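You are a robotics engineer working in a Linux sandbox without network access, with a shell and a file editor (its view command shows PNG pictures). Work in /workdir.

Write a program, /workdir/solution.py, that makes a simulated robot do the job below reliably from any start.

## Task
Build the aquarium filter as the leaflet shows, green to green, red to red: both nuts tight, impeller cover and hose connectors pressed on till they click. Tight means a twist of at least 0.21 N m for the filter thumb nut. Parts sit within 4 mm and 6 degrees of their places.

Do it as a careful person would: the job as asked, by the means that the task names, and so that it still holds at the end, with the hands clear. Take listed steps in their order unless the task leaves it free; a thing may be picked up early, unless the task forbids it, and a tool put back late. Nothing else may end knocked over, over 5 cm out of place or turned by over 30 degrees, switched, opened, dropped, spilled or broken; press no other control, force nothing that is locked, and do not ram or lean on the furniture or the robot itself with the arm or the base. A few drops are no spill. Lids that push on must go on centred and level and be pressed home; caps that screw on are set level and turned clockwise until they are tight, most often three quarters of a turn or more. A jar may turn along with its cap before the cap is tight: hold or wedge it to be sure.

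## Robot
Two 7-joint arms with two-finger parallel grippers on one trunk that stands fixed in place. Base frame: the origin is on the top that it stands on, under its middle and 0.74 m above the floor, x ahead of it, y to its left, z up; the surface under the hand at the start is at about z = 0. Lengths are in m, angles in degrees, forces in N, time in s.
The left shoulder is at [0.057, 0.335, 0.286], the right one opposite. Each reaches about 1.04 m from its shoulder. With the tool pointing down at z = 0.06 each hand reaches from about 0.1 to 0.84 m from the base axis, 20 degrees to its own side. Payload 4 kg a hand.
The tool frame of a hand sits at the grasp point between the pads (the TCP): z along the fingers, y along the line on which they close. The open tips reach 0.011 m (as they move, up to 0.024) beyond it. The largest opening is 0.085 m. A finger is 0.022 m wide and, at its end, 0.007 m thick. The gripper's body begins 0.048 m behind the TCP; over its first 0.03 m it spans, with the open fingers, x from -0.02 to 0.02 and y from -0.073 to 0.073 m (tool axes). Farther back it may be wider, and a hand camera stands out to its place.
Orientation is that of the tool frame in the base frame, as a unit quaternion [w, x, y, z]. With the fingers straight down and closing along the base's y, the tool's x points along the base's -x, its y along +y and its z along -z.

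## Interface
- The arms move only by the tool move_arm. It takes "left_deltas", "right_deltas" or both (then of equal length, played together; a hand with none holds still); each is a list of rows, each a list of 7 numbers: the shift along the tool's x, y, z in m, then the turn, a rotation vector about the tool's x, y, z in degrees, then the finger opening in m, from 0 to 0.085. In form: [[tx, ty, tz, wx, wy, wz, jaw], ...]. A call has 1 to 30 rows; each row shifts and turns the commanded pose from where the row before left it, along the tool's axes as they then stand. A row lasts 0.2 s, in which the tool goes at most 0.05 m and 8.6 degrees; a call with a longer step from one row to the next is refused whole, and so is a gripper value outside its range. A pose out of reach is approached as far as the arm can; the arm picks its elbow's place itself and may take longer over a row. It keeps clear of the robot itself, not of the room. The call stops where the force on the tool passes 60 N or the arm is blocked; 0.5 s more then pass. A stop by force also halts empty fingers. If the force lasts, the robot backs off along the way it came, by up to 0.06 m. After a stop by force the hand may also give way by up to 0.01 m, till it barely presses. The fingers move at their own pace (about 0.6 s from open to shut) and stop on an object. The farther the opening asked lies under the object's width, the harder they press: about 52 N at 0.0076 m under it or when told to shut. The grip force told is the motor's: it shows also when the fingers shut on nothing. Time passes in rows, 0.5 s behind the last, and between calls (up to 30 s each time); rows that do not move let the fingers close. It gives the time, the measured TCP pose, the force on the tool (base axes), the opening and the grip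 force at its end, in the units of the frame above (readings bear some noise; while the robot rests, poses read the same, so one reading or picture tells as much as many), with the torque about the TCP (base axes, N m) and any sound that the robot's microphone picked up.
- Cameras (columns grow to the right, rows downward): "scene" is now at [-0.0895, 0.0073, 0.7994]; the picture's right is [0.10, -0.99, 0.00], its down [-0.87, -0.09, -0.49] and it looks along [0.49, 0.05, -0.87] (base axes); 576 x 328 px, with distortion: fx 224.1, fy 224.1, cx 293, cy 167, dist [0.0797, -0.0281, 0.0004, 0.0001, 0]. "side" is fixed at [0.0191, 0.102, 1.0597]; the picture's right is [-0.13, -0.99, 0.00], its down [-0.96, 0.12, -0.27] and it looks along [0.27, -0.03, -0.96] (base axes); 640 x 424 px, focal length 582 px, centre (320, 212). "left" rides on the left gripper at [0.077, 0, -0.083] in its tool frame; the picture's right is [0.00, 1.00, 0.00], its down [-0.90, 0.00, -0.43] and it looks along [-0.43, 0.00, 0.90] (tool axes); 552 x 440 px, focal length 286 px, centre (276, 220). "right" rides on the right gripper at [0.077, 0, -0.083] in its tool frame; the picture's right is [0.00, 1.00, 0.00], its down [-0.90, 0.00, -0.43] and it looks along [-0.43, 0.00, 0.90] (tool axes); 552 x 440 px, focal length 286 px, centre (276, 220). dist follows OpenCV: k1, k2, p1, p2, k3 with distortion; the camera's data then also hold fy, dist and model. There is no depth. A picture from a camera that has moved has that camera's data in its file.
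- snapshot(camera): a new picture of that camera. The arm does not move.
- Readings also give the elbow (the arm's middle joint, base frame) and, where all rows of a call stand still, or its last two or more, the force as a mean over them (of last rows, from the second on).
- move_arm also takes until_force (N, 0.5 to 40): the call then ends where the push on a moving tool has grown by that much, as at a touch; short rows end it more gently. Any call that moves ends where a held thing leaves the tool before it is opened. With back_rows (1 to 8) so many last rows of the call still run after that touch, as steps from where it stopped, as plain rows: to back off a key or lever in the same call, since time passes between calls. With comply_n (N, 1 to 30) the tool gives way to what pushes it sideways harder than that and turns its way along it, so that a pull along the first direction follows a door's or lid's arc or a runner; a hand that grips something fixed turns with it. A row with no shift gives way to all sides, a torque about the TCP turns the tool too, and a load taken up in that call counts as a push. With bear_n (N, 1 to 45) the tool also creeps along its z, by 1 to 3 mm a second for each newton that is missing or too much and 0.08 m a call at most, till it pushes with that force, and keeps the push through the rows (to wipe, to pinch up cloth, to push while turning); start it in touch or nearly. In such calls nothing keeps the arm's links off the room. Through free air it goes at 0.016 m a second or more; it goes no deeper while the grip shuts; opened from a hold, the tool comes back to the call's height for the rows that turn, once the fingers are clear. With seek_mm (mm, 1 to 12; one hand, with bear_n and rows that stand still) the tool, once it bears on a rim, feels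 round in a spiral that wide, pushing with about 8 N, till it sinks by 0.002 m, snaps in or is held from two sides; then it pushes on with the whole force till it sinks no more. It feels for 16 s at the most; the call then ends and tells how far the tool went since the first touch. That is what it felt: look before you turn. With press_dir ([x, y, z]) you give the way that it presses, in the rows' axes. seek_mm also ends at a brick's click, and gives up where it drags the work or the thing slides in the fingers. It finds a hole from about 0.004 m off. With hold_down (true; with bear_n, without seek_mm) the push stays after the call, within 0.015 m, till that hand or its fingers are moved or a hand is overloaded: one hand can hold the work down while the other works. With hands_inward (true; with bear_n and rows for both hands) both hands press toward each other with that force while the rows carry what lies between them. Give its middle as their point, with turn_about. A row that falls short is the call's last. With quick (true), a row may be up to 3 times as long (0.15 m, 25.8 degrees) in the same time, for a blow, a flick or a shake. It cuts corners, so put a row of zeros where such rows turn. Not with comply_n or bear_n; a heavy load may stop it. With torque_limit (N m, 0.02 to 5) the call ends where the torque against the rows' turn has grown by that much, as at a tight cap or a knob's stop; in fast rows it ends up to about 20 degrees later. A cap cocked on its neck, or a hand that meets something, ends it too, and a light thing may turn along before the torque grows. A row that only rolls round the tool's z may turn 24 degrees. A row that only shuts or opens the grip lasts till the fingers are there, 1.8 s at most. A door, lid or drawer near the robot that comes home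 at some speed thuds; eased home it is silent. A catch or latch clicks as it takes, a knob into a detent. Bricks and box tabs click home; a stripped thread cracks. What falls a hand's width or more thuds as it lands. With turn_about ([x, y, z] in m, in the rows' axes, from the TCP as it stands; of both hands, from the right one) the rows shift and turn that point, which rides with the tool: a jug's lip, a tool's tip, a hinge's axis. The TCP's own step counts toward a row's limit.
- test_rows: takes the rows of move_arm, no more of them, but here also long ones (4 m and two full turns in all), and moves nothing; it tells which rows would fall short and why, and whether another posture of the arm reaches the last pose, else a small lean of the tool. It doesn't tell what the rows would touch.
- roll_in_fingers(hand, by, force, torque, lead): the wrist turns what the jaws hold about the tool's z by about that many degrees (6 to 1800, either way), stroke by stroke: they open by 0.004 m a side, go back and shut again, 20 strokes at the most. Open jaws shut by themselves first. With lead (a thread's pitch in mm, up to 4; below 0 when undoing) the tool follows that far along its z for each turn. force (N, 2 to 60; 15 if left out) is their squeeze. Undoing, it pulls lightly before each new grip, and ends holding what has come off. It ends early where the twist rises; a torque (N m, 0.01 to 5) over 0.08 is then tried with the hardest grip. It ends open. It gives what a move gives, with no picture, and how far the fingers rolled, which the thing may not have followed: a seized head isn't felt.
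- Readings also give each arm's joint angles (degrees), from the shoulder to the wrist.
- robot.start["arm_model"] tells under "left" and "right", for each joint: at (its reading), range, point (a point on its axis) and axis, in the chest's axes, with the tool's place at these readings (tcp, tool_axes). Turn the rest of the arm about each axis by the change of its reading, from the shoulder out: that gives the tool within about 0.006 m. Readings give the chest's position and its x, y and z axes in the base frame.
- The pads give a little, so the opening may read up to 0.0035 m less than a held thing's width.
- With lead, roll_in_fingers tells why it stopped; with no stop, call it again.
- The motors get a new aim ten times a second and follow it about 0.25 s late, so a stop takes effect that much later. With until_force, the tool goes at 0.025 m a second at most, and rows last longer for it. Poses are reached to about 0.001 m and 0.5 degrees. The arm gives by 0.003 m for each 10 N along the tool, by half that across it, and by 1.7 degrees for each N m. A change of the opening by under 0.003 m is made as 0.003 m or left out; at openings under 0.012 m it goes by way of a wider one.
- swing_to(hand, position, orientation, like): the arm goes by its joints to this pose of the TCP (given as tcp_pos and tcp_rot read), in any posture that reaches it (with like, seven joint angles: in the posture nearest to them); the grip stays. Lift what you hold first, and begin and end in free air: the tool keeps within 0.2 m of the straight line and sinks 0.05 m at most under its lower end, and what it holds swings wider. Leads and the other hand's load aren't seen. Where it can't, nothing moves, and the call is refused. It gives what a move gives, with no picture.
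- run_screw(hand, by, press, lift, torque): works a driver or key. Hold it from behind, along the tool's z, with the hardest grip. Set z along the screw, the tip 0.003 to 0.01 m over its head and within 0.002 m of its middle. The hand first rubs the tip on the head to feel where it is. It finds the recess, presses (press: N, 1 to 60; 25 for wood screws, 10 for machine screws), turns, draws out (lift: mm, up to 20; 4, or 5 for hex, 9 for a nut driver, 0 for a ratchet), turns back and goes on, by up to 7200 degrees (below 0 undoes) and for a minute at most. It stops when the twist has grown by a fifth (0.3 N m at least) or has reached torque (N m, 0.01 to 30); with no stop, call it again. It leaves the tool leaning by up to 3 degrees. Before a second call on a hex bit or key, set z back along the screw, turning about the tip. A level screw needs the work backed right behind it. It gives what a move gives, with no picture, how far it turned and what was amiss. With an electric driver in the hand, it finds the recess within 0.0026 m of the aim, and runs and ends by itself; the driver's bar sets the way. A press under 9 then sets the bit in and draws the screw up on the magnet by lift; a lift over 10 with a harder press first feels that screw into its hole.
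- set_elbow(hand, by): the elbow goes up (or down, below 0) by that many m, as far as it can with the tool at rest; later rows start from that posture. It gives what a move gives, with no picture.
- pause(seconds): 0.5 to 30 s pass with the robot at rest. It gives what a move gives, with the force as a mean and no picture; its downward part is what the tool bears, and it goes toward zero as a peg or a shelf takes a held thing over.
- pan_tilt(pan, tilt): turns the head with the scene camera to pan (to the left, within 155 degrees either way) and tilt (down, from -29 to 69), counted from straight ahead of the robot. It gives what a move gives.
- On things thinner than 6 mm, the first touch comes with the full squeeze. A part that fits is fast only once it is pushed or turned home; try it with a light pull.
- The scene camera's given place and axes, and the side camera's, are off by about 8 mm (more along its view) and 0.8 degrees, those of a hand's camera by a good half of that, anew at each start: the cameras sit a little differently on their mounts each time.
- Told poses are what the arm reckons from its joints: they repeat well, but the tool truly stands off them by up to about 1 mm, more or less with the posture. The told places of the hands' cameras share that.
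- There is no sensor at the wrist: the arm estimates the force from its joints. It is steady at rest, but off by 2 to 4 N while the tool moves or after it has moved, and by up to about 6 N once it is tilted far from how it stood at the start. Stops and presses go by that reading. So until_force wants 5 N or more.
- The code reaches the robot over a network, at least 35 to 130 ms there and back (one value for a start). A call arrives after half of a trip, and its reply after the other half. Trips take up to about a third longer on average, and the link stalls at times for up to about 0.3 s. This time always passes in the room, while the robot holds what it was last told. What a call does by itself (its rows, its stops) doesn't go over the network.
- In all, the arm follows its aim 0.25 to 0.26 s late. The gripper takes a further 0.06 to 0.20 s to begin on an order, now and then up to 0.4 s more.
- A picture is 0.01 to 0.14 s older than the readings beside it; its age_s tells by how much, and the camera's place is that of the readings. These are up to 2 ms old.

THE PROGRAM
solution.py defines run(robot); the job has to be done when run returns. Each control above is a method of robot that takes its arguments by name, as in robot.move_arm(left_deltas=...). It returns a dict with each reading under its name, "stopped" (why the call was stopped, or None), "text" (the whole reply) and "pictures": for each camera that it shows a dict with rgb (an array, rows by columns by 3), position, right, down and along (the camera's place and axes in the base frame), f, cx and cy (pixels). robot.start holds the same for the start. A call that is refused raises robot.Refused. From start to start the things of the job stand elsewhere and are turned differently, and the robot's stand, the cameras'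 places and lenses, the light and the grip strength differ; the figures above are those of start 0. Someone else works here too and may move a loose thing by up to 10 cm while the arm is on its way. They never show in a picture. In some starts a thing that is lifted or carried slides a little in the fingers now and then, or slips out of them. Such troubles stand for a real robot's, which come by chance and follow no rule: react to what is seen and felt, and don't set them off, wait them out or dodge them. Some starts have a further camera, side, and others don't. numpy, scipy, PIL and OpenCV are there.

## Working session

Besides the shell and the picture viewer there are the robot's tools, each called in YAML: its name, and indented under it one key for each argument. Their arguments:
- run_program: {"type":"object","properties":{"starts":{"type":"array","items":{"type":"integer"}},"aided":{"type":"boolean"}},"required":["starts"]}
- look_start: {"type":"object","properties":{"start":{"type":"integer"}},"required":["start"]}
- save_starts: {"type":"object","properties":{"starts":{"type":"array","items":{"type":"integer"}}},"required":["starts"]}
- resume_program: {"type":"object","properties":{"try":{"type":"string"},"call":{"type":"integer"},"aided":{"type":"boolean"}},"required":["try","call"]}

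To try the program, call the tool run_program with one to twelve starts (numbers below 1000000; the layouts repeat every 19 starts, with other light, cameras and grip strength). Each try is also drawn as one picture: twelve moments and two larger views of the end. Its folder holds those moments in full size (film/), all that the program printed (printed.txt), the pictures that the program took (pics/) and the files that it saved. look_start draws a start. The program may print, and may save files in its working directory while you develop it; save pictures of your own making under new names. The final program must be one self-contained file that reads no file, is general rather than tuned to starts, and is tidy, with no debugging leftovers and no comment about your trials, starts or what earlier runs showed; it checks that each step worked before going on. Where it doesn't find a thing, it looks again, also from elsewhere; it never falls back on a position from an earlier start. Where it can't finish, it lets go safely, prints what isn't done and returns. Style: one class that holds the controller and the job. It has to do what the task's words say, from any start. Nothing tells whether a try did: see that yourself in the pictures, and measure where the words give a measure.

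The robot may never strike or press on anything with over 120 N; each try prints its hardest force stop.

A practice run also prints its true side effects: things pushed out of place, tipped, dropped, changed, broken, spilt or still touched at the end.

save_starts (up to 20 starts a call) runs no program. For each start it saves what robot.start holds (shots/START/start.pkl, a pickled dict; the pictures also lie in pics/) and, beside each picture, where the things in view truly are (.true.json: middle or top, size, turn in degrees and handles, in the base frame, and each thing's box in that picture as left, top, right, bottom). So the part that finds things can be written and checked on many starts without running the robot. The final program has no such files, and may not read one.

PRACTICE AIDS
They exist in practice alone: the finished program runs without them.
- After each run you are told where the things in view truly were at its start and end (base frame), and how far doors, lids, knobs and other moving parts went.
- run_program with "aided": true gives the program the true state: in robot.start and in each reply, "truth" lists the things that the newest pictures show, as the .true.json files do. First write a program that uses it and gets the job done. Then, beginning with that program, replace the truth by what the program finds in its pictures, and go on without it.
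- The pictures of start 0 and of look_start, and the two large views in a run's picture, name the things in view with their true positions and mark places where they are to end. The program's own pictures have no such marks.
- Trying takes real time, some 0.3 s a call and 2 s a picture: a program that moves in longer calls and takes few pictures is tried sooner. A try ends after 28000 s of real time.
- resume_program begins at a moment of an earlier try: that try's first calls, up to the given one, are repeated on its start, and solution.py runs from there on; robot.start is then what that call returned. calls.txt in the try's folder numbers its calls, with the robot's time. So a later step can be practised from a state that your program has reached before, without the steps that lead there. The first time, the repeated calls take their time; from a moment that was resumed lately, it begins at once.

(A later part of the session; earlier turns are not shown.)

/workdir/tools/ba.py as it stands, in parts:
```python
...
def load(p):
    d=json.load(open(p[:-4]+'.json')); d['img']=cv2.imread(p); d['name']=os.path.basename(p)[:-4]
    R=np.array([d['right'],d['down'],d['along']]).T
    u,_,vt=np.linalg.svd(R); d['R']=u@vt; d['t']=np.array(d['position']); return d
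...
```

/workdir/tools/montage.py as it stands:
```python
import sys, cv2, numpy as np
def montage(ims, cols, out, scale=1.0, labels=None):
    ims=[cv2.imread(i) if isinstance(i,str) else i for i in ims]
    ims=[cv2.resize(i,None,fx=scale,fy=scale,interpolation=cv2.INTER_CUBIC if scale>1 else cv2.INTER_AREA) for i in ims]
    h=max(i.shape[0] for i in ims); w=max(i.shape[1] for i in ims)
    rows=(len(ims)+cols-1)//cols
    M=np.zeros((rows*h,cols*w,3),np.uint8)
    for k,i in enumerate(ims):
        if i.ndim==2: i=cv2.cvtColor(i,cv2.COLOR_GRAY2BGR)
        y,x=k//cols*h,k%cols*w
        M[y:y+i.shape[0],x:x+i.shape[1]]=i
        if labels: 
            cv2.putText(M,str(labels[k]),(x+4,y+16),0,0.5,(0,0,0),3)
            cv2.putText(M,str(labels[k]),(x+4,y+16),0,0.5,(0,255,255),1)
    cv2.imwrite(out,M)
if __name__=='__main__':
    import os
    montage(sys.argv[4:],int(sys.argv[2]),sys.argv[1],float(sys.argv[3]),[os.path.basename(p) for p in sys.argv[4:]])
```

View /workdir/view/a.png

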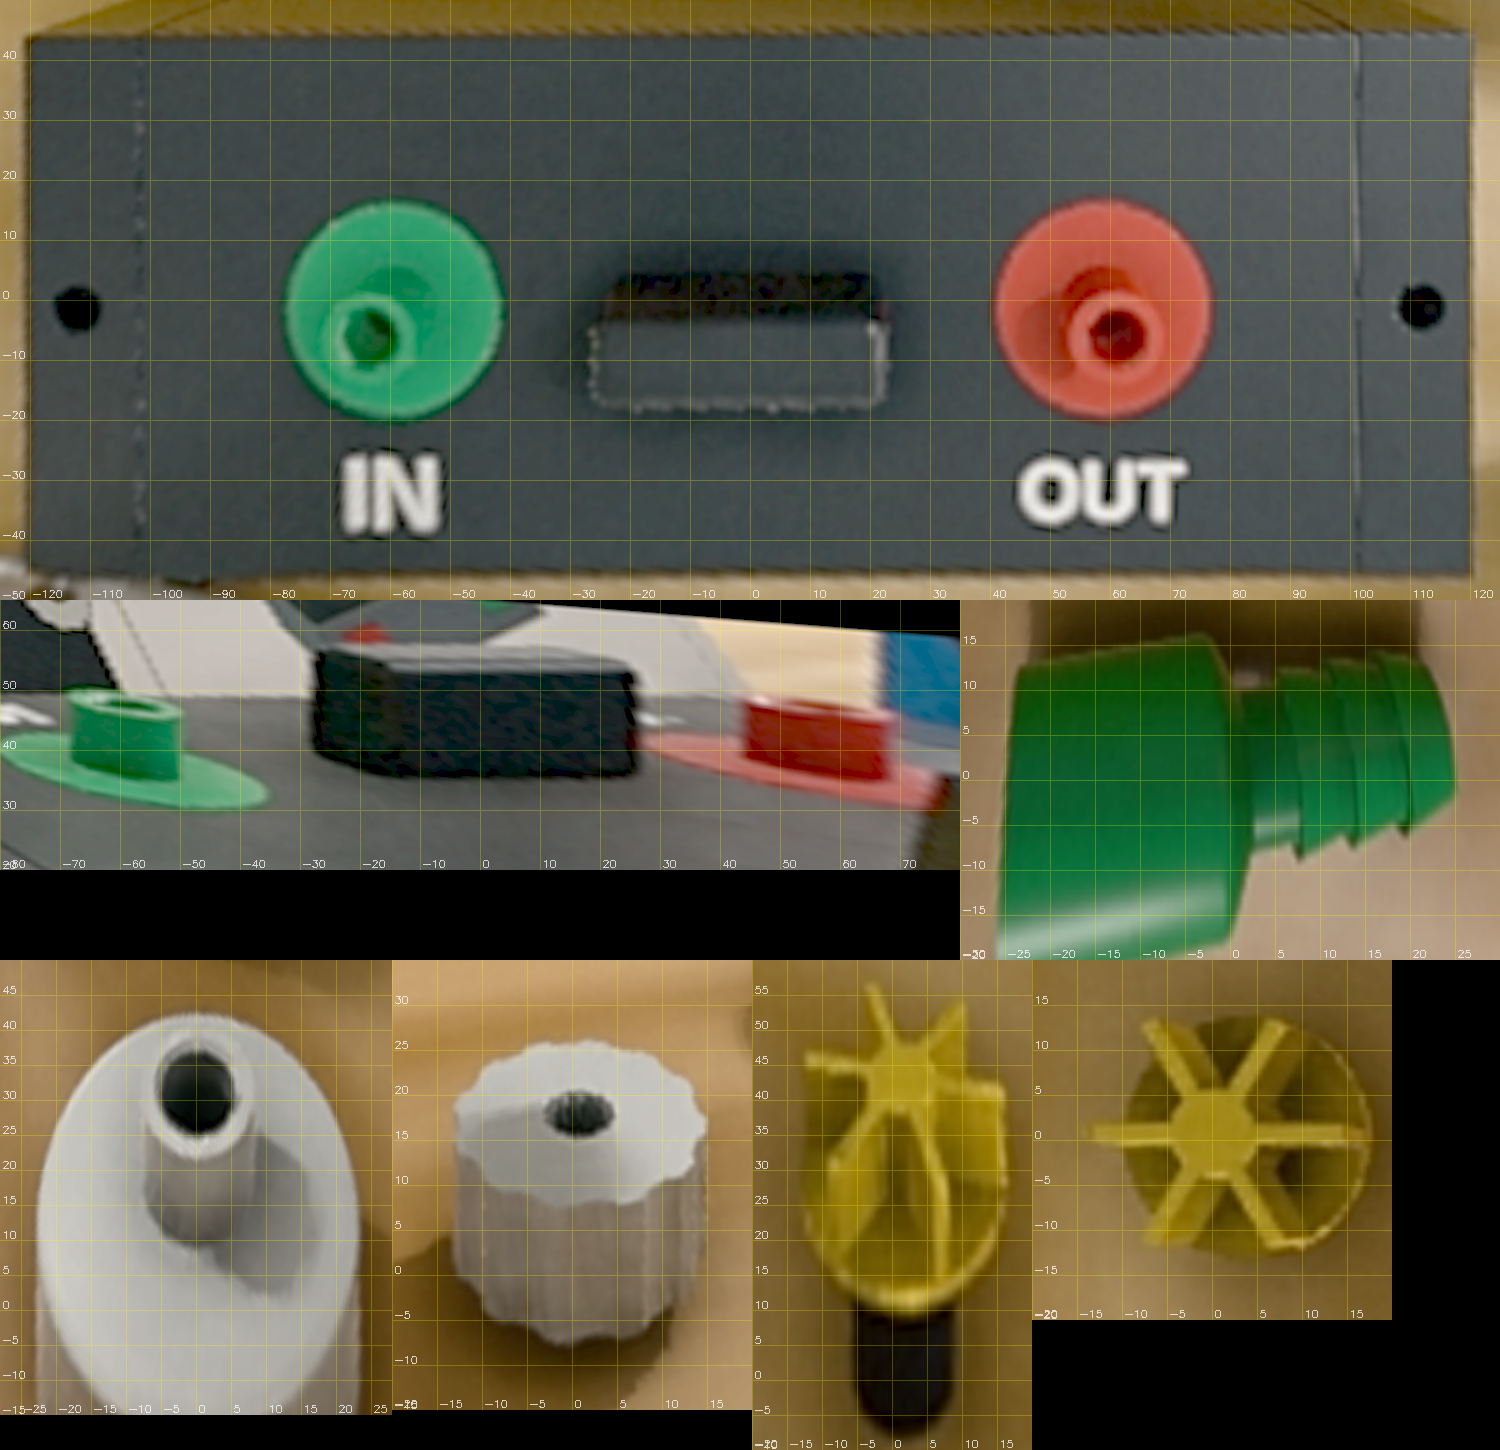

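```bash
mkdir -p /workdir/src && cd /workdir && cat > src/a_geometry.py <<'E'
import itertools
import math
from types import SimpleNamespace as Record

import cv2
import numpy as np
from scipy.spatial.transform import Rotation

MM = 0.001
X, Y, Z = np.eye(3)


# ---------------------------------------------------------------- poses

def turn(axis, degrees):
    """Pose that turns about an axis through the origin."""
    return pose(rotation=cv2.Rodrigues(np.asarray(axis, float) * math.radians(degrees))[0])


def pose(x=0.0, y=0.0, z=0.0, rotation=None):
    result = np.eye(4)
    result[:3, 3] = x, y, z
    if rotation is not None:
        result[:3, :3] = rotation
    return result


def inverse(frame):
    return pose(*(-frame[:3, 3] @ frame[:3, :3]), frame[:3, :3].T)


def carry(frame, points):
    return np.asarray(points) @ frame[:3, :3].T + frame[:3, 3]


def nudge(twist):
    """Pose for a small shift (m) and rotation vector (rad)."""
    return pose(*twist[:3], cv2.Rodrigues(np.array(twist[3:], float))[0])


def twist_of(frame):
    return np.r_[frame[:3, 3], Rotation.from_matrix(frame[:3, :3]).as_rotvec()]


def gap_between(first, second):
    """Distance (m) and angle (degrees) between two poses."""
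    twist = twist_of(inverse(first) @ second)
    return np.linalg.norm(twist[:3]), math.degrees(np.linalg.norm(twist[3:]))


def heading(vector):
    return math.degrees(math.atan2(vector[1], vector[0]))


def angle(first, second):
    return math.degrees(math.atan2(np.linalg.norm(np.cross(first, second)), np.dot(first, second)))


# ---------------------------------------------------------------- shapes (sizes in mm)

def span(size):
    return np.array((-size, size) if np.isscalar(size) else size, float) * MM


def block(x, y, z, frame=np.eye(4), drawn=True):
    """Box; each extent is a range or a half size. Only drawn solids lend their edges to a fit."""
    ends = np.array([span(x), span(y), span(z)])
    return Record(frame=frame @ pose(*ends.mean(1)), half=np.diff(ends)[:, 0] / 2, radii=None, drawn=drawn)


def drum(z, radius, x=0, y=0, drawn=True):
    """Upright cylinder, or cone if two radii are given."""
    radii, ends = np.broadcast_to(np.array(radius, float) * MM, 2), span(z)
    half = np.array([radii.mean(), radii.mean(), (ends[1] - ends[0]) / 2])
    return Record(frame=pose(x * MM, y * MM, ends.mean()), half=half, radii=radii, drawn=drawn)


def ring(z, radius, x=0, y=0):
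    """Circle on a level face: the rim of a hole or of a painted disc."""
    return drum((z, z), radius, x, y)


def outline(solid, step):
    """Points on a solid's edges, each with the normals of the two faces that meet there."""
    rows = []
    if solid.radii is None:
        for along, first, second in ((0, 1, 2), (1, 2, 0), (2, 0, 1)):
            count = max(1, round(2 * solid.half[along] / step))
            places = np.outer((np.arange(count) + 0.5) * 2 / count - 1, np.eye(3)[along])
            for a, b in itertools.product((-1, 1), repeat=2):
                one, other = a * np.eye(3)[first], b * np.eye(3)[second]
                rows += [((place + one + other) * solid.half, one, other) for place in places]
    else:
        for side, radius in list(zip((-1, 1), solid.radii))[0 if solid.half[2] else 1:]:
            for phi in np.linspace(0, 2 * np.pi, max(12, round(2 * np.pi * radius / step)), endpoint=False):
                out = np.array([math.cos(phi), math.sin(phi), 0])
                rows.append((out * radius + side * solid.half[2] * Z, out, side * Z))
    rows = np.array(rows) @ solid.frame[:3, :3].T
    rows[:, 0] += solid.frame[:3, 3]
    return rows


def shape(*solids, step=2.0):
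    """Union of solids with the sampled edges that show on it."""
    bodies = [solid for solid in solids if solid.half[2] > 0]
    made = Record(solids=solids, step=step * MM,
                  frames=np.array([inverse(solid.frame) for solid in bodies]),
                  halves=np.array([solid.half for solid in bodies]),
                  round=np.array([solid.radii is not None for solid in bodies]))
    edges = [np.zeros((0, 3, 3))]
    for solid in solids:
        if solid.drawn:
            rows = outline(solid, made.step)
            if solid.half[2]:
                filled = sum(distance(made, rows[:, 0] + 0.3 * MM * (a * rows[:, 1] + b * rows[:, 2])) < 0
                             for a, b in ((1, 1), (1, -1), (-1, 1)))
                rows = rows[filled % 2 == 0]
            edges.append(rows)
    made.edges = np.concatenate(edges)
    made.corners = np.concatenate([carry(solid.frame, solid.half * list(itertools.product((-1, 1), repeat=3)))
                                   for solid in bodies])
    return made


def in_solids(form, points):
    """Points in the frame of each solid of a shape."""
    return points @ form.frames[:, :3, :3].transpose(0, 2, 1) + form.frames[:, None, :3, 3]


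def distance(form, points):
    """Signed distance of points from a shape."""
    local = np.abs(in_solids(form, points))
    local[form.round, :, 0] = np.hypot(local[form.round, :, 0], local[form.round, :, 1])
    local[form.round, :, 1] = -1
    beyond = local - form.halves[:, None]
    return (np.linalg.norm(np.maximum(beyond, 0), axis=2) + np.minimum(beyond.max(2), 0)).min(0)


def hidden(form, points, eye, swell):
    """Which points the shape, swollen by so much, hides from the eye."""
    start = in_solids(form, points)
    way = in_solids(form, eye[None]) - start + 1e-12
    half = np.maximum(form.halves + swell, 1e-6)[:, None]
    one, other = (-half - start) / way, (half - start) / way
    enter, leave = np.minimum(one, other), np.maximum(one, other)
    flat, drift = start[form.round, :, :2], way[form.round, :, :2]
    a, b = (drift ** 2).sum(2), (flat * drift).sum(2)
    root = np.sqrt(np.maximum(b ** 2 - a * ((flat ** 2).sum(2) - half[form.round, :, 0] ** 2), 0))
    enter[form.round, :, 0], leave[form.round, :, 0] = (-b - root) / a, (-b + root) / a
    return (np.maximum(enter.max(2), 0) < np.minimum(leave.min(2), 1)).any(0)


def edges_from(form, eye):
    """Edge points and their face normals that show from the eye, the sides of round solids included."""
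    edges = [form.edges]
    for solid in form.solids:
        if solid.drawn and solid.radii is not None and solid.half[2] > form.step / 2:
            local = eye - solid.frame[:3, 3]
            spread = math.acos(min(1.0, solid.half[0] / (math.hypot(*local[:2]) + 1e-9)))
            count = max(1, round(2 * solid.half[2] / form.step))
            share = (np.arange(count)[:, None] + 0.5) / count
            for phi in math.atan2(local[1], local[0]) + np.array([-spread, spread]):
                out = np.array([math.cos(phi), math.sin(phi), 0])
                low, high = (out * solid.radii[:, None] + np.outer((-1, 1), Z) * solid.half[2])
                points = solid.frame[:3, 3] + low + share * (high - low)
                normals = np.broadcast_to([out, np.cross(Z, out)], (count, 2, 3))
                edges.append(np.concatenate([points[:, None], normals], 1))
    edges = np.concatenate(edges)
    return edges[~hidden(form, edges[:, 0], eye, -0.25 * MM)]
E
cat > src/c_fit.py <<'E'


# ---------------------------------------------------------------- fitting shapes to pictures

def project(view, points):
    local = carry(inverse(view.frame), points)
    depth = np.maximum(local[..., 2:], 1e-4)
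    return local[..., :2] / depth * view.focal + view.centre


def sample(image, pixels, outside=0.0):
    """Bilinear values of an image at an array of (column, row) places."""
    flat = pixels.reshape(-1, pixels.shape[-2], 2).astype(np.float32)
    values = cv2.remap(image, flat, None, cv2.INTER_LINEAR, borderValue=(outside,) * 3)
    return values.reshape(pixels.shape[:-1] + image.shape[2:])


def probe(form, frame, view, hiders, reach):
    """Looks across each visible edge of a posed shape for edges in the picture.

    Gives how far (pixels) each edge point moves across its edge for a twist of the shape in its own
    frame, and for each half pixel up to the reach the weight and exact offset of a picture edge.
    """
    edges = edges_from(form, carry(inverse(frame), view.frame[:3, 3]))
    points = carry(frame, edges[:, 0])
    pixels = project(view, points)
    shown = ((pixels > 4) & (pixels < 2 * view.centre - 4)).all(1)
    for other, place in hiders:
        if shown.any():
            back = inverse(place)
            shown[shown] = ~hidden(other, carry(back, points[shown]), carry(back, view.frame[:3, 3]), 0.5 * MM)
    if not shown.any():
        return None
    edges, pixels = edges[shown], pixels[shown]
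    to_camera = inverse(view.frame) @ frame
    local = carry(to_camera, edges[:, 0])
    lens = np.concatenate([np.broadcast_to(np.eye(2), (len(local), 2, 2)), -local[:, :2, None] / local[:, 2:, None]], 2)
    lens = lens * view.focal / local[:, 2:, None] @ to_camera[:3, :3]
    along = (lens @ np.cross(edges[:, 1], edges[:, 2])[..., None])[..., 0]
    length = np.linalg.norm(along, axis=1, keepdims=True) + 1e-9
    along /= length
    across = along[:, ::-1] * (1, -1)
    shift = np.einsum('ni,nij->nj', across, lens)
    offsets = np.arange(-reach - 1, reach + 1.1, 0.5)
    line = pixels[:, None] + offsets[:, None] * across[:, None]
    profile = sum(sample(view.image, line + step * along[:, None]) for step in (-1, 0, 1)) / 3
    slope = np.linalg.norm(profile[:, 2:] - profile[:, :-2], axis=2)
    before, here, after = slope[:, :-2], slope[:, 1:-1], slope[:, 2:]
    peak = (here > before) & (here >= after)
    exact = offsets[2:-2] + np.where(peak, 0.25 * (before - after) / np.minimum(before + after - 2 * here, -1e-6), 0)
    return Record(moves=np.c_[shift, np.cross(edges[:, 0], shift)], offset=exact, edges=edges, pixels=pixels,
                  weight=peak * here ** 2 / (here ** 2 + EDGE_CONTRAST ** 2),
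                  share=np.minimum(1, length[:, 0] * form.step / 3))


def search(moves, probed, reach):
    """Step, in units of its own spread, that lays the most edge points on picture edges."""
    rng = np.random.default_rng(0)
    pick = rng.permutation(len(moves))[:400]
    moves, share, weight = moves[pick], probed.share[pick], probed.weight[pick].astype(np.float32)
    count, rows = moves.shape[1], np.arange(len(moves))
    steps, size = rng.normal(size=(3000, count)), 1.0
    for blur in (2.0, 1.4, 1.0, 0.7):
        bell = np.exp(-0.5 * (np.arange(-8, 9) / 2 / blur) ** 2)
        padded = np.pad(weight, ((0, 0), (8, 8)))
        field = np.max([value * padded[:, k:k + weight.shape[1]] for k, value in enumerate(bell)], 0)
        field[:, [0, -1]] = field.mean()
        bins = np.clip(np.rint(2 * (steps @ moves.T + reach)).astype(int), 0, field.shape[1] - 1)
        score = field[rows, bins] @ share / share.sum() - 0.004 * (steps ** 2).sum(1)
        best, size = steps[np.argsort(-score)[:20]], size * 0.4
        steps = np.r_[best, np.repeat(best, 50, 0) + rng.normal(size=(1000, count)) * size]
    return best[0]


def settle(moves, probed, so_far, widths):
    """Least squares step to the nearest picture edges, and how well each edge point then agrees."""
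    step = np.zeros(moves.shape[1])
    for width in widths:
        near = probed.weight * np.exp(-0.5 * ((probed.offset - (moves @ step)[:, None]) / width) ** 2)
        total = near.sum(1)
        weight = probed.share * total / (total + 0.15) / EDGE_NOISE ** 2
        aim = (near * probed.offset).sum(1) / (total + 1e-9)
        grip = (moves.T * weight) @ moves + np.eye(len(step))
        step = np.linalg.solve(grip, moves.T @ (weight * aim) - so_far)
    return step, near.max(1), grip


def merge(probes):
    return Record(**{key: np.concatenate([getattr(one, key) for one in probes])
                     for key in ('moves', 'offset', 'weight', 'share')})


def fit(form, frame, views, freedom, hiders=lambda view: view.hiders, reach=12):
    """Moves a shape onto its edges in the views.

    The rows of freedom are the twists, in the shape's frame, that it may make, each as large as it is unsure.
    Gives the pose, the share of the edges that agree, and how many edge points were in view.
    """
    so_far, found = np.zeros(len(freedom)), Record(frame=frame, score=0.0, count=0)
    for widths in ([None] if reach > 3 else []) + [(1.5, 1.2, 1.0), (1.0, 0.8, 0.7, 0.7)]:
        placed = frame @ nudge(so_far @ freedom)
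        probes = [probe(form, placed, view, hiders(view), 4 if widths else reach) for view in views]
        if not any(probes):
            return found
        probed = merge([one for one in probes if one])
        moves = probed.moves @ freedom.T
        if widths is None:
            so_far = so_far + search(moves, probed, reach)
        else:
            step, agree, grip = settle(moves, probed, so_far, widths)
            so_far = so_far + step
    return Record(frame=frame @ nudge(so_far @ freedom), score=agree @ probed.share / probed.share.sum(),
                  count=probed.share.sum(), doubt=freedom.T @ np.linalg.inv(grip) @ freedom)


def loose(frame, shift, spin, lift=0.0, tip=0.0):
    """Freedom of a thing on a level top: shift and lift in m, spin and tip in degrees."""
    sizes = np.array([shift, shift, lift, *np.radians([tip, tip, spin])])
    return (np.kron(np.eye(2), frame[:3, :3]) * sizes[:, None])[sizes > 0]
E
cat > src/b_models.py <<'E'


EDGE_CONTRAST = 8.0
EDGE_NOISE = 1.0


def fingertip(gap):
    """How far the fingertips reach beyond the TCP at an opening."""
    return math.sqrt(0.0575 ** 2 - (gap / 2 - 0.0057) ** 2) - 0.033


CASE = shape(block((-118, -100), 45, (0, 70)), block((100, 118), 45, (0, 70)),
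             block(100, (-45, -41), (0, 70)), block(100, (41, 45), (0, 70)), block(100, 41, (0, 3), drawn=False),
             block((41, 100), 41, (3, 58)), drum((58, 68), 19.5, 71), ring(68, 16.5, 71),
             drum((70, 102), 3, -110), drum((70, 102), 3, 110), drum((102, 120), 4, -110), drum((102, 120), 4, 110),
             *[block((x - 1.5, x + 1.5), y, (3, 68)) for x in (-55, -47, -2, 6) for y in ((-41, -37), (37, 41))], step=3)
LID = shape(block(118, 45, (0, 36)), block(22, 6, (36, 56)), *[s for x in (-58, 58) for s in
            (drum((36, 48), 7, x), ring(36.5, 18, x), ring(48, 4, x))], ring(36, 3.75, -110), ring(36, 3.75, 110), step=3)
FOAM = shape(block(19.5, 39.5, (0, 90)), step=3)
CARBON = shape(block(15, 39.5, (0, 90)), step=3)
GRID = shape(block(2, 40, (0, 90)), step=3)
STAND = shape(block(65, 48, (0, 5)), drum((5, 26), 10, 45), ring(26, 7, 45),
              *[block((x - 1.5, x + 1.5), 35, (5, 26)) for x in (-54.5, -45.5, -9.5, -0.5)], step=3)
COVER = shape(drum((0, 21), 22), drum((21, 33), 7.5), ring(33, 5))
NUT = shape(drum((0, 17), 13.3), ring(17, 3.7), step=1.5)
IMPELLER = shape(drum((0, 26), 6.5), drum((26, 28), 14), drum((28, 43), 4.5),
                 *[block(14.5, 1, (28, 43), turn(Z, a)) for a in (0, 60, 120)], step=1.5)
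CONNECTOR = shape(drum((0, 24), 12), ring(0, 7.5), drum((24, 30), 6.5), *[drum((z, z + 6), (7.6, 6.3)) for z in (30, 36, 42)], step=1.5)


def gripper(gap):
    tip, side = fingertip(gap) / MM, gap / 2 / MM
    solids = []
    for s in (-1, 1):
        solids += [block(11, sorted((s * side, s * (side + 7))), (tip - 37.5, tip)),
                   block(14, sorted((s * side, s * (side + 26))), (tip - 62, tip - 36), drawn=False),
                   block(20, sorted((s * min(side, 10), s * 73)), (-100, tip - 58), drawn=False)]
    return shape(*solids, block(32, 42, (-140, -64), drawn=False), step=2)
E
cat > tools/lib.py <<'E'
import glob,os,sys,pickle,json
sys.path.insert(0,'/workdir/tools')
from montage import montage
SRC=''.join(open(f).read() for f in sorted(glob.glob('/workdir/src/[a-y]_*.py')))
open('/workdir/tools/core.py','w').write(SRC)
from core import *
import core
def draw(view,items,scale=2,crop=None,gain=1.3,hiders=True):
    im=np.clip(view.image[...,::-1],0,255)/255.; im=(255*im**(1/gain)).astype(np.uint8)
    pts=[]
    for form,frame in items:
        p=probe(form,frame,view,view.hiders if hiders else [],2)
        if p is not None: pts.append((p.pixels,(p.weight*(np.abs(p.offset)<0.8)).max(1)))
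    x0,y0,x1,y1=0,0,im.shape[1],im.shape[0]
    if crop and pts:
        a=np.concatenate([p for p,_ in pts]); c=(a.min(0)+a.max(0))/2; h=max(a.max(0)-a.min(0))/2+12
        x0,y0=c-h; scale=crop/(2*h); size=(crop,crop)
    else: size=(int(x1*scale),int(y1*scale))
    im=cv2.warpAffine(im,np.array([[scale,0,-x0*scale],[0,scale,-y0*scale]]),size,flags=cv2.INTER_CUBIC)
    for p,w in pts:
        for q,k in zip(p,w): cv2.circle(im,tuple(np.rint((q-[x0,y0])*scale*16).astype(int)),16,(0,255,0) if k>0.4 else (255,0,255),-1,cv2.LINE_AA,4)
    return im
E
cat > tools/geo1.py <<'E'
from lib import *
V0=pickle.load(open('/workdir/tools/geo0.pkl','rb'))
MOUNT=pose(0.077,0,-0.083,np.array([[0,1,0],[-0.903,0,-0.4297],[-0.4297,0,0.903]]).T)
V={}
for n,v in V0.items():
    told=pose(*v['t'],v['R']); tool=told@inverse(MOUNT)
    V[n]=Record(name=n,image=v['img'][...,::-1].astype(np.float32).copy(),frame=pose(*v['tc'],v['Rc']),focal=v['f'],centre=np.array([275.5,219.5]),tool=tool,hiders=[(gripper(0.085),tool)])
def at(x,y,yaw,z=0): return pose(x,y,z)@turn(Z,yaw)
def faces(form,frames,views,quiet=False):
    """least squares offsets of each face; each view has own small pose error"""
    rows=[];keys={}
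    for vi,(v,frame) in enumerate(zip(views,frames)):
        p=probe(form,frame,v,v.hiders,4)
        if p is None: continue
        for i in range(len(p.moves)):
            P,n1,n2=p.edges[i]; d={}
            for n in (n1,n2):
                key=None
                for si,s in enumerate(form.solids):
                    if not s.drawn: continue
                    l=carry(inverse(s.frame),P); ln=n@s.frame[:3,:3]
                    if s.radii is None:
                        if (np.abs(np.abs(l)-s.half)<1e-6).sum()>=2 and (np.abs(l)<s.half+1e-6).all():
                            k=np.argmax(np.abs(ln))
                            if abs(l[k]*np.sign(ln[k])-s.half[k])<1e-6 and abs(ln[k])>0.999: key=(si,'xyz'[k]+('+' if ln[k]>0 else '-'),round((l[k]+(s.frame[:3,3]@s.frame[:3,:3])[k])*1e3,1)); sg=np.sign(ln[k]); break
                    else:
                        r=np.interp(l[2],[-s.half[2]-1e-9,s.half[2]+1e-9],s.radii)
                        if abs(np.hypot(*l[:2])-r)<1e-6 and abs(l[2])<s.half[2]+1e-6:
                            if abs(ln[2])>0.9: key=(si,'z+' if ln[2]>0 else 'z-',round(P[2]*1e3,1)); sg=np.sign(ln[2])
                            elif abs(ln[:2]@l[:2])>r*0.9:
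                                key=(si,'r',round(s.half[0]*1e3,1)); sg=1
                                if abs(s.frame[0,3])>1e-4: d[keys.setdefault((si,'cx',round(s.frame[0,3]*1e3,1)),len(keys))]=p.moves[i,0]*1e-3
                            break
                if key: d[keys.setdefault(key,len(keys))]=sg*(p.moves[i,:3]@n)*1e-3
            rows.append((vi,d,p.moves[i],p.offset[i],p.weight[i],p.share[i]))
    K=len(keys); M=np.zeros((len(rows),K+6*len(views)))
    for i,(vi,d,m,*_) in enumerate(rows):
        for k,x in d.items(): M[i,k]=x*2
        M[i,K+6*vi:K+6*vi+6]=m*[3e-4,3e-4,3e-4,7e-4,7e-4,7e-4]
    pr=Record(offset=np.array([r[3] for r in rows]),weight=np.array([r[4] for r in rows]),share=np.array([r[5] for r in rows]))
    st,ag,g=settle(M,pr,0,[2,2,1.5,1.5,1.2,1,1,0.8,0.8]); sd=np.sqrt(np.diag(np.linalg.inv(g)))
    out={}
    for k,i in sorted(keys.items()):
        if sd[i]<0.3: out.setdefault(k[0],[]).append(f'{k[1]} {k[2]}>{k[2]+2*st[i]:.1f}')
    for s,l in out.items(): print('   ',s,', '.join(l))
def study(name,form,frame,names,freedom=None,show=None):
    views=[V[n] for n in names.split()]
    f=fit(form,frame,views,loose(frame,0.002,2,0.0005) if freedom is None else freedom)
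    print(name,np.round(f.frame[:3,3]*1e3,1),round(heading(f.frame[:3,0]),2),'tilt',round(angle(f.frame[:3,2],Z),1),'score',round(f.score,2))
    faces(form,[f.frame]*len(views),views)
    return [draw(V[n],[(form,f.frame)],crop=480) for n in (show or names).split()[:2]]
if __name__=='__main__':
    ims=[]
    ims+=study('case',CASE,at(.309,.071,-89),'r_c4 r_c6 case_top case_r case_l case_front case_side r_c0 r_c1 r_c2 r_c3 r_c5 r_c7')
    ims+=study('lid',LID,at(.44,-.038,100),'r_l0 lid r_l1 r_l2 r_c0 case_r r_c5 r_c6 r_p2')
    ims+=study('cover',COVER,at(.247,-.112,0),'r_p1 cover nut r_p0 case_r r_c1 case_front')[:1]
    ims+=study('nut',NUT,at(.262,-.269,0),'r_p5 r_p1 r_p0 r_p3 r_p4')[:1]
    ims+=study('imp',IMPELLER,at(.166,.185,176),'l_i0 l_s0 imp stand l_s1 l_c0 l_c1 l_f0')
    T=at(.367,-.205,-158,0.011)@turn(Y,101)@pose(z=-0.024)
    ims+=study('green',CONNECTOR,T,'r_p3 r_p4 green lid r_p2 r_p0 case_r',loose(T,0.002,2,0.001,2))
    ims+=study('blue',FOAM,at(.441,.169,-152),'l_f1 foams l_f0 a l_c0')[:1]
    ims+=study('carbon',CARBON,at(.456,.374,159),'carbon l_f1 l_f0 a foams')[:1]
    ims+=study('stand',STAND,at(.272,.311,-102),'l_s0 l_s1 stand l_s2 l_f0 l_c0 l_c1')
    T=at(.282,.359,-102,0.005)
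    ims+=study('grid',GRID,T,'l_s2 l_s0 l_s1 stand l_f0',loose(T,0.002,2,0.001,2))
    montage(ims,4,'/workdir/view/a.png')
E
cd tools && time python3 geo1.py
```

```text
case [308.9  70.5  -0.4] -89.08 tilt 0.0 score 0.58
    0 x+ -100.0>-100.2, x- -118.0>-117.7, y+ 45.0>44.7, y- -45.0>-44.6, z+ 70.0>69.8
    1 x+ 118.0>118.8, x- 100.0>100.4, y+ 45.0>44.7, y- -45.0>-44.7, z+ 70.0>69.2, z- 0.0>-0.4
    2 x+ 100.0>99.7, x- -100.0>-98.8, y+ -41.0>-41.1, y- -45.0>-44.9, z+ 70.0>69.7, z- 0.0>-0.1
    3 x+ 100.0>100.2, x- -100.0>-99.5, y+ 45.0>45.0, y- 41.0>41.2, z+ 70.0>69.5
    5 x+ 100.0>100.0, x- 41.0>41.0, y+ 41.0>40.8, y- -41.0>-40.9, z+ 58.0>59.9, z- 3.0>5.6
    6 cx 71.0>70.7, r 19.5>19.3, z+ 68.0>67.9, z- 58.0>60.2
    7 cx 71.0>70.6, r 16.5>16.5, z+ 68.0>67.2
    8 cx -110.0>-109.7, r 3.0>2.5, z- 70.0>70.1
    9 cx 110.0>110.3, r 3.0>2.7, z- 70.0>70.0
    10 cx -110.0>-109.8, r 4.0>2.7, z+ 120.0>119.5, z- 102.0>101.0
    11 cx 110.0>110.1, r 4.0>2.9, z+ 120.0>119.0, z- 102.0>100.4
    12 x+ -53.5>-55.1, x- -56.5>-55.1, y+ -37.0>-37.4, y- -41.0>-41.3, z+ 68.0>67.7
    13 x+ -53.5>-55.1, x- -56.5>-55.3, y+ 41.0>41.5, y- 37.0>37.4, z+ 68.0>67.4
    14 x+ -45.5>-46.8, x- -48.5>-49.4, y+ -37.0>-37.1, y- -41.0>-41.1, z+ 68.0>67.8
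    15 x+ -45.5>-46.7, x- -48.5>-49.2, y+ 41.0>41.0, y- 37.0>37.2, z+ 68.0>67.9
    16 x+ -0.5>-1.7, x- -3.5>-1.6, y+ -37.0>-37.4, y- -41.0>-41.3, z+ 68.0>67.7
    17 x+ -0.5>-1.8, x- -3.5>-1.8, y+ 41.0>41.2, y- 37.0>37.6, z+ 68.0>67.3
    18 x+ 7.5>6.7, x- 4.5>4.1, y+ -37.0>-37.1, y- -41.0>-41.0, z+ 68.0>67.7
    19 x+ 7.5>6.7, x- 4.5>3.9, y+ 41.0>41.0, y- 37.0>37.3, z+ 68.0>67.4
lid [ 4.397e+02 -3.820e+01 -1.000e-01] 100.12 tilt 0.0 score 0.49
    0 x+ 118.0>118.6, x- -118.0>-118.8, y+ 45.0>44.8, y- -45.0>-44.5, z+ 36.0>36.1, z- 0.0>0.8
    1 x+ 22.0>21.3, x- -22.0>-21.5, y+ 6.0>5.7, y- -6.0>-6.3, z+ 56.0>55.0, z- 36.0>36.6
    2 cx -58.0>-58.0, r 7.0>7.1, z+ 48.0>47.2, z- 36.0>36.7
    3 cx -58.0>-58.0, r 18.0>17.2, z+ 36.5>36.7
    4 cx -58.0>-57.8, r 4.0>4.4, z+ 48.0>46.7
    5 cx 58.0>57.9, r 7.0>7.2, z+ 48.0>47.4, z- 36.0>36.7
    6 cx 58.0>57.9, r 18.0>17.3, z+ 36.5>36.6
    7 cx 58.0>58.1, r 4.0>4.4, z+ 48.0>46.6
    8 cx -110.0>-109.8, r 3.8>4.1, z+ 36.0>36.2
    9 cx 110.0>109.9, r 3.8>4.1, z+ 36.0>36.2
cover [ 246.7 -112.5   -0.8] 0.0 tilt 0.0 score 0.63
    0 r 22.0>22.1, z+ 21.0>20.9, z- 0.0>1.0
    1 r 7.5>8.0, z+ 33.0>34.0, z- 21.0>22.0
    2 r 5.0>5.3, z+ 33.0>33.2
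nut [ 261.2 -268.2    0.3] 0.0 tilt 0.0 score 0.44
    0 r 13.3>13.7, z+ 17.0>16.8, z- 0.0>-0.3
    1 r 3.7>3.5, z+ 17.0>16.7
imp [166.  184.    0.5] 175.57 tilt 0.0 score 0.61
    0 r 6.5>7.3, z- 0.0>1.0
    1 r 14.0>14.5, z+ 28.0>29.8, z- 26.0>28.4
    2 r 4.5>4.9, z+ 43.0>42.3, z- 28.0>29.8
    3 x+ 14.5>14.3, x- -14.5>-14.3, y+ 1.0>0.9, y- -1.0>-1.1, z+ 43.0>42.6, z- 28.0>30.6
    4 x+ 14.5>14.1, x- -14.5>-14.3, y+ 1.0>0.9, y- -1.0>-1.1, z+ 43.0>42.8, z- 28.0>30.2
    5 x+ 14.5>13.9, x- -14.5>-14.5, y+ 1.0>1.1, y- -1.0>-1.0, z+ 43.0>42.6, z- 28.0>30.7
green [ 388.5 -195.8   14.8] 21.98 tilt 101.2 score 0.42
    0 r 12.0>11.8, z+ 24.0>23.6, z- 0.0>-0.5
    1 r 7.5>7.7, z+ 0.0>0.1
    2 r 6.5>6.7, z+ 30.0>29.5, z- 24.0>24.7
    3 r 7.0>7.0, z- 30.0>29.6
    4 r 7.0>7.0, z- 36.0>35.6
    5 r 7.0>6.6, z- 42.0>41.7
blue [441.4 168.3  -2.2] -151.66 tilt 0.0 score 0.66
    0 x+ 19.5>19.4, x- -19.5>-19.0, y+ 39.5>38.8, y- -39.5>-39.5, z+ 90.0>90.2
carbon [456.5 373.8  -1.4] 158.51 tilt 0.0 score 0.67
    0 x+ 15.0>15.0, x- -15.0>-15.0, y+ 39.5>39.2, y- -39.5>-38.5, z+ 90.0>89.9
stand [ 2.717e+02  3.110e+02 -1.000e-01] -101.96 tilt 0.0 score 0.46
    0 x+ 65.0>65.2, x- -65.0>-64.7, y+ 48.0>47.5, y- -48.0>-48.0, z+ 5.0>3.7, z- 0.0>3.3
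    1 cx 45.0>44.4, r 10.0>10.4, z+ 26.0>23.3, z- 5.0>1.8
    2 cx 45.0>45.7, r 7.0>8.2, z+ 26.0>22.3
    3 x+ -53.0>-54.4, x- -56.0>-55.0, y+ 35.0>36.3, y- -35.0>-34.4, z+ 26.0>28.1, z- 5.0>7.6
    4 x+ -44.0>-44.8, x- -47.0>-46.5, y+ 35.0>35.2, y- -35.0>-34.7, z+ 26.0>25.4, z- 5.0>8.1
    5 x+ -8.0>-8.7, x- -11.0>-9.7, y+ 35.0>34.7, y- -35.0>-33.1, z+ 26.0>27.1, z- 5.0>6.2
    6 x+ 1.0>0.3, x- -2.0>-1.6, y+ 35.0>33.9, y- -35.0>-34.5, z+ 26.0>28.9, z- 5.0>6.7
grid [282.1 362.1   4.6] -102.34 tilt 1.2 score 0.61
    0 x+ 2.0>1.8, x- -2.0>-2.0, y+ 40.0>39.8, y- -40.0>-39.6, z+ 90.0>90.1, z- 0.0>0.3
real	0m7.981s
user	0m9.418s
sys	0m0.442s
```

View /workdir/view/a.png

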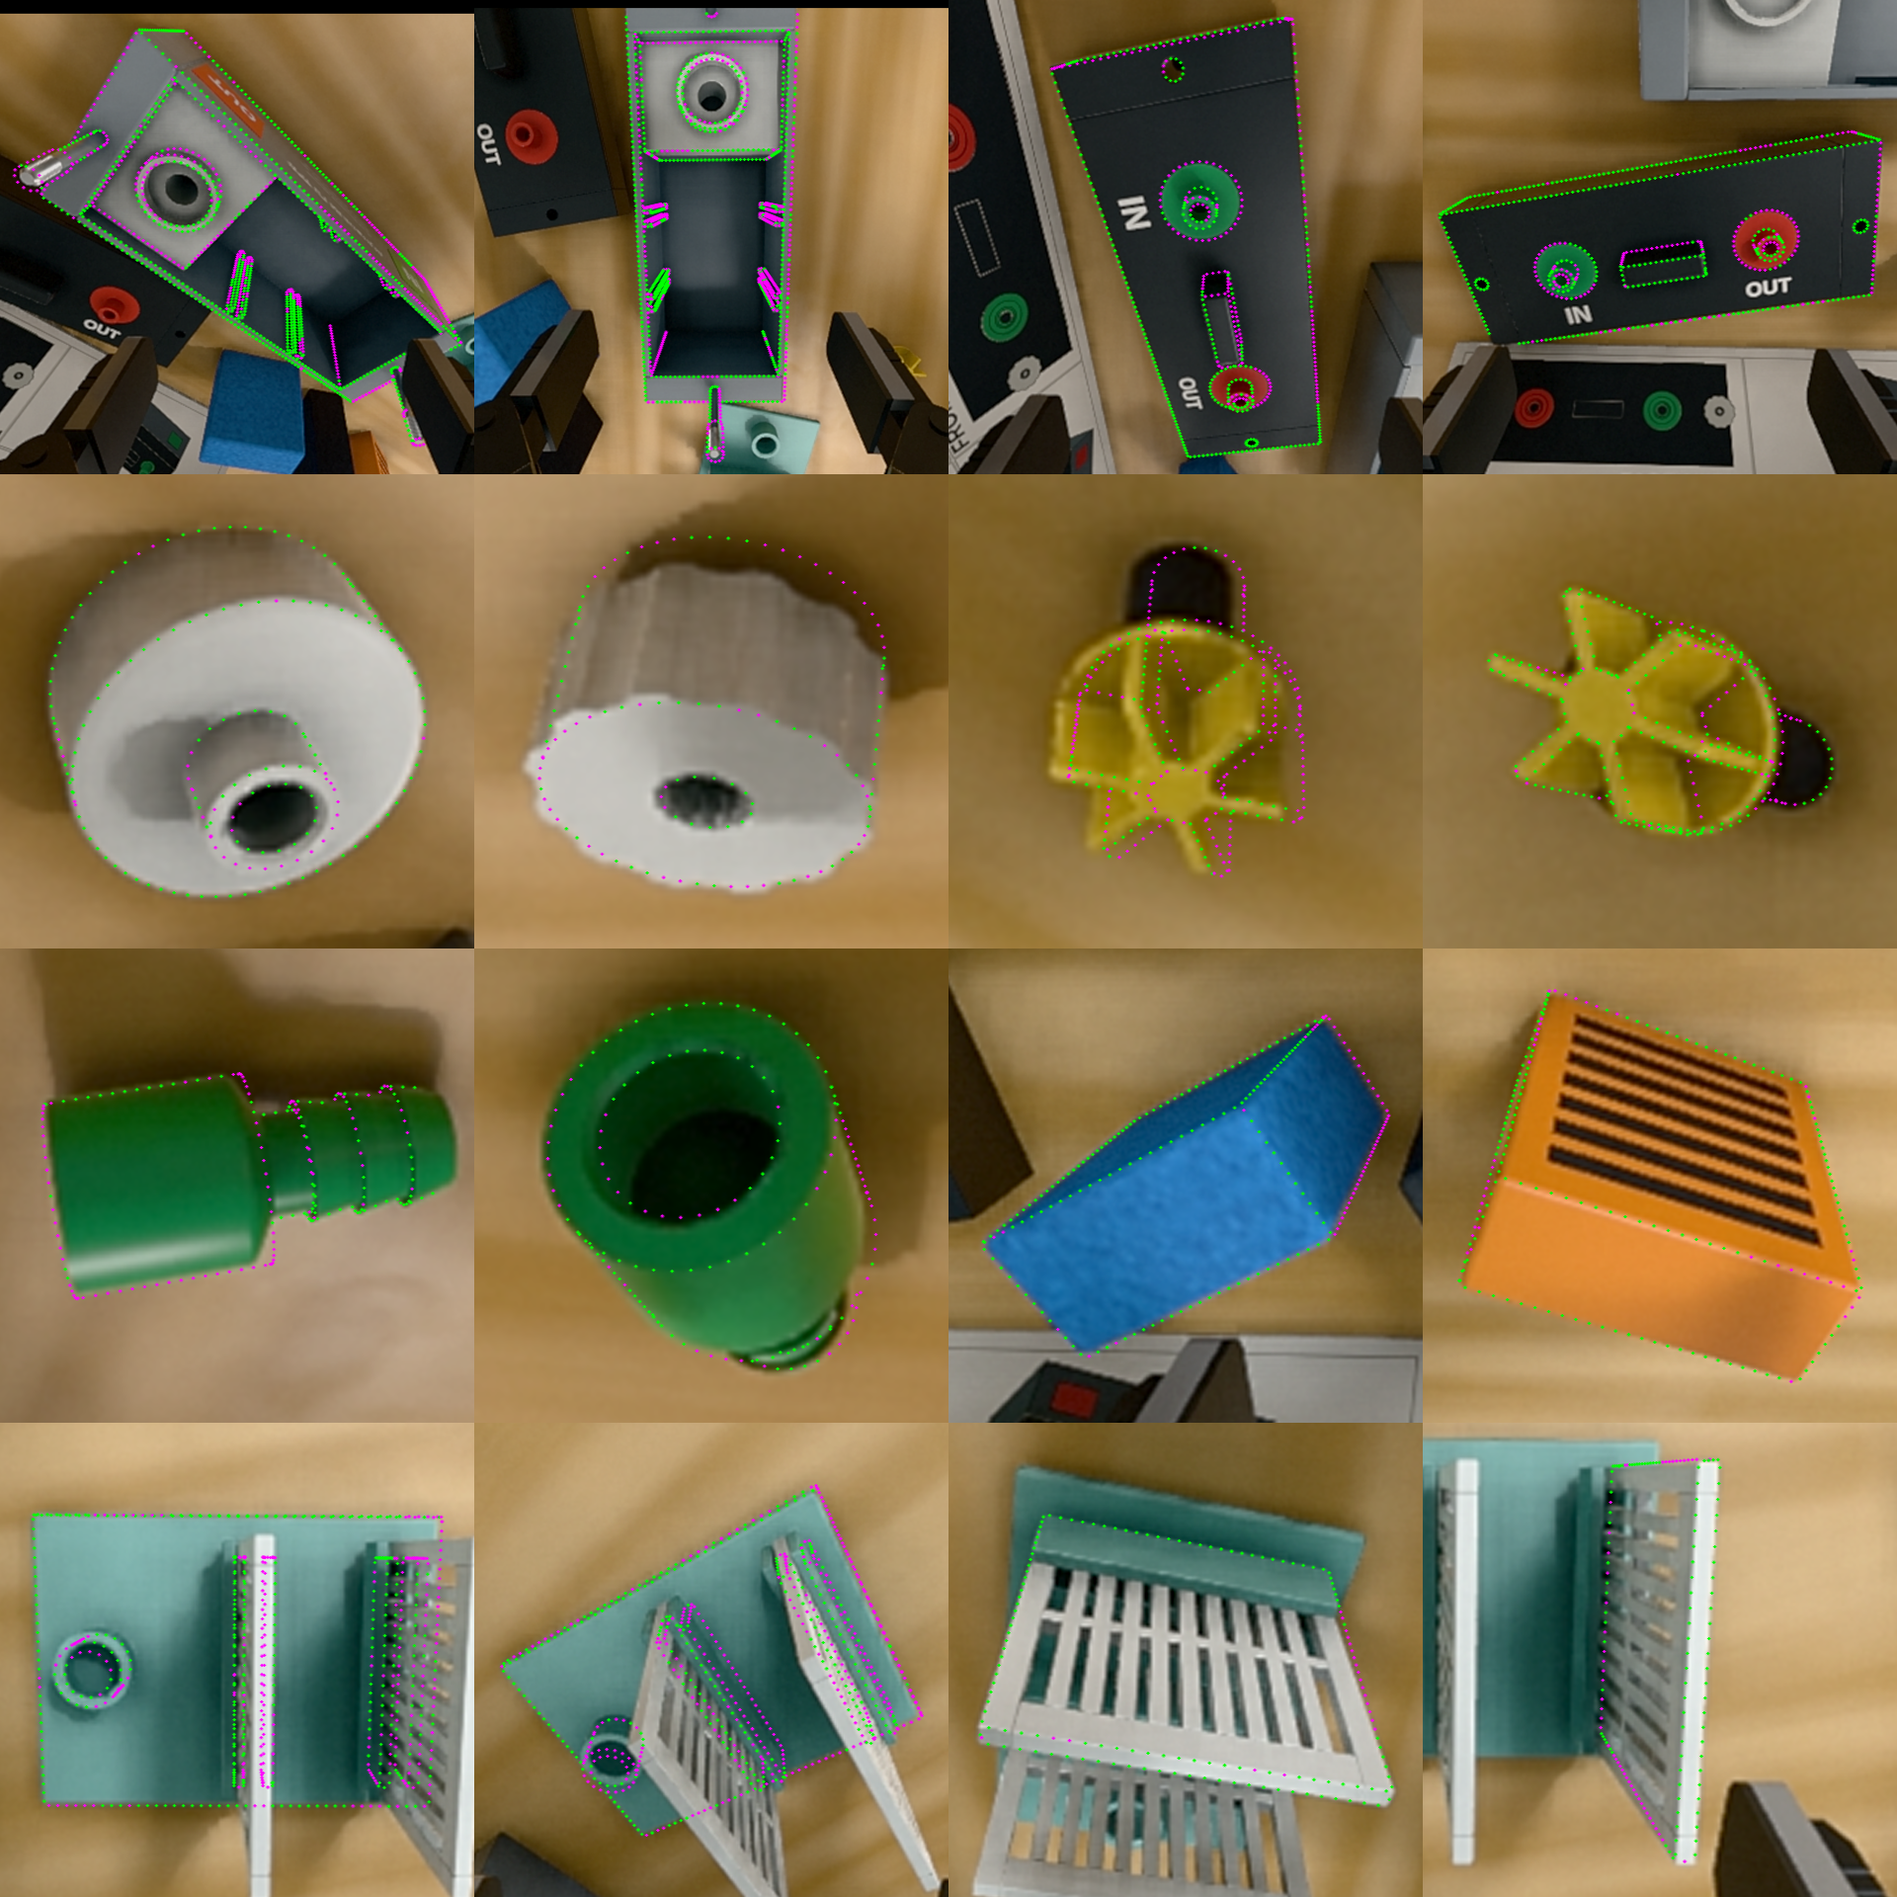

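```bash
cd /workdir
cd tools && cat > geo2.py <<'E'
from geo1 import *
ims=[]
for n,g in (('r_p0',0.0853),('l_s0',0.0853),('r_jaw40',0.04),('r_jaw20',0.0202)):
    v=V[n]; v.hiders=[]
    im=draw(v,[(gripper(g),v.tool)],scale=3.3,gain=1.8); ims.append(im[800:])
cv2.imwrite('/workdir/view/a.png',np.vstack(ims[:3]))
E
python3 geo2.py
```

```text
(no output)
```

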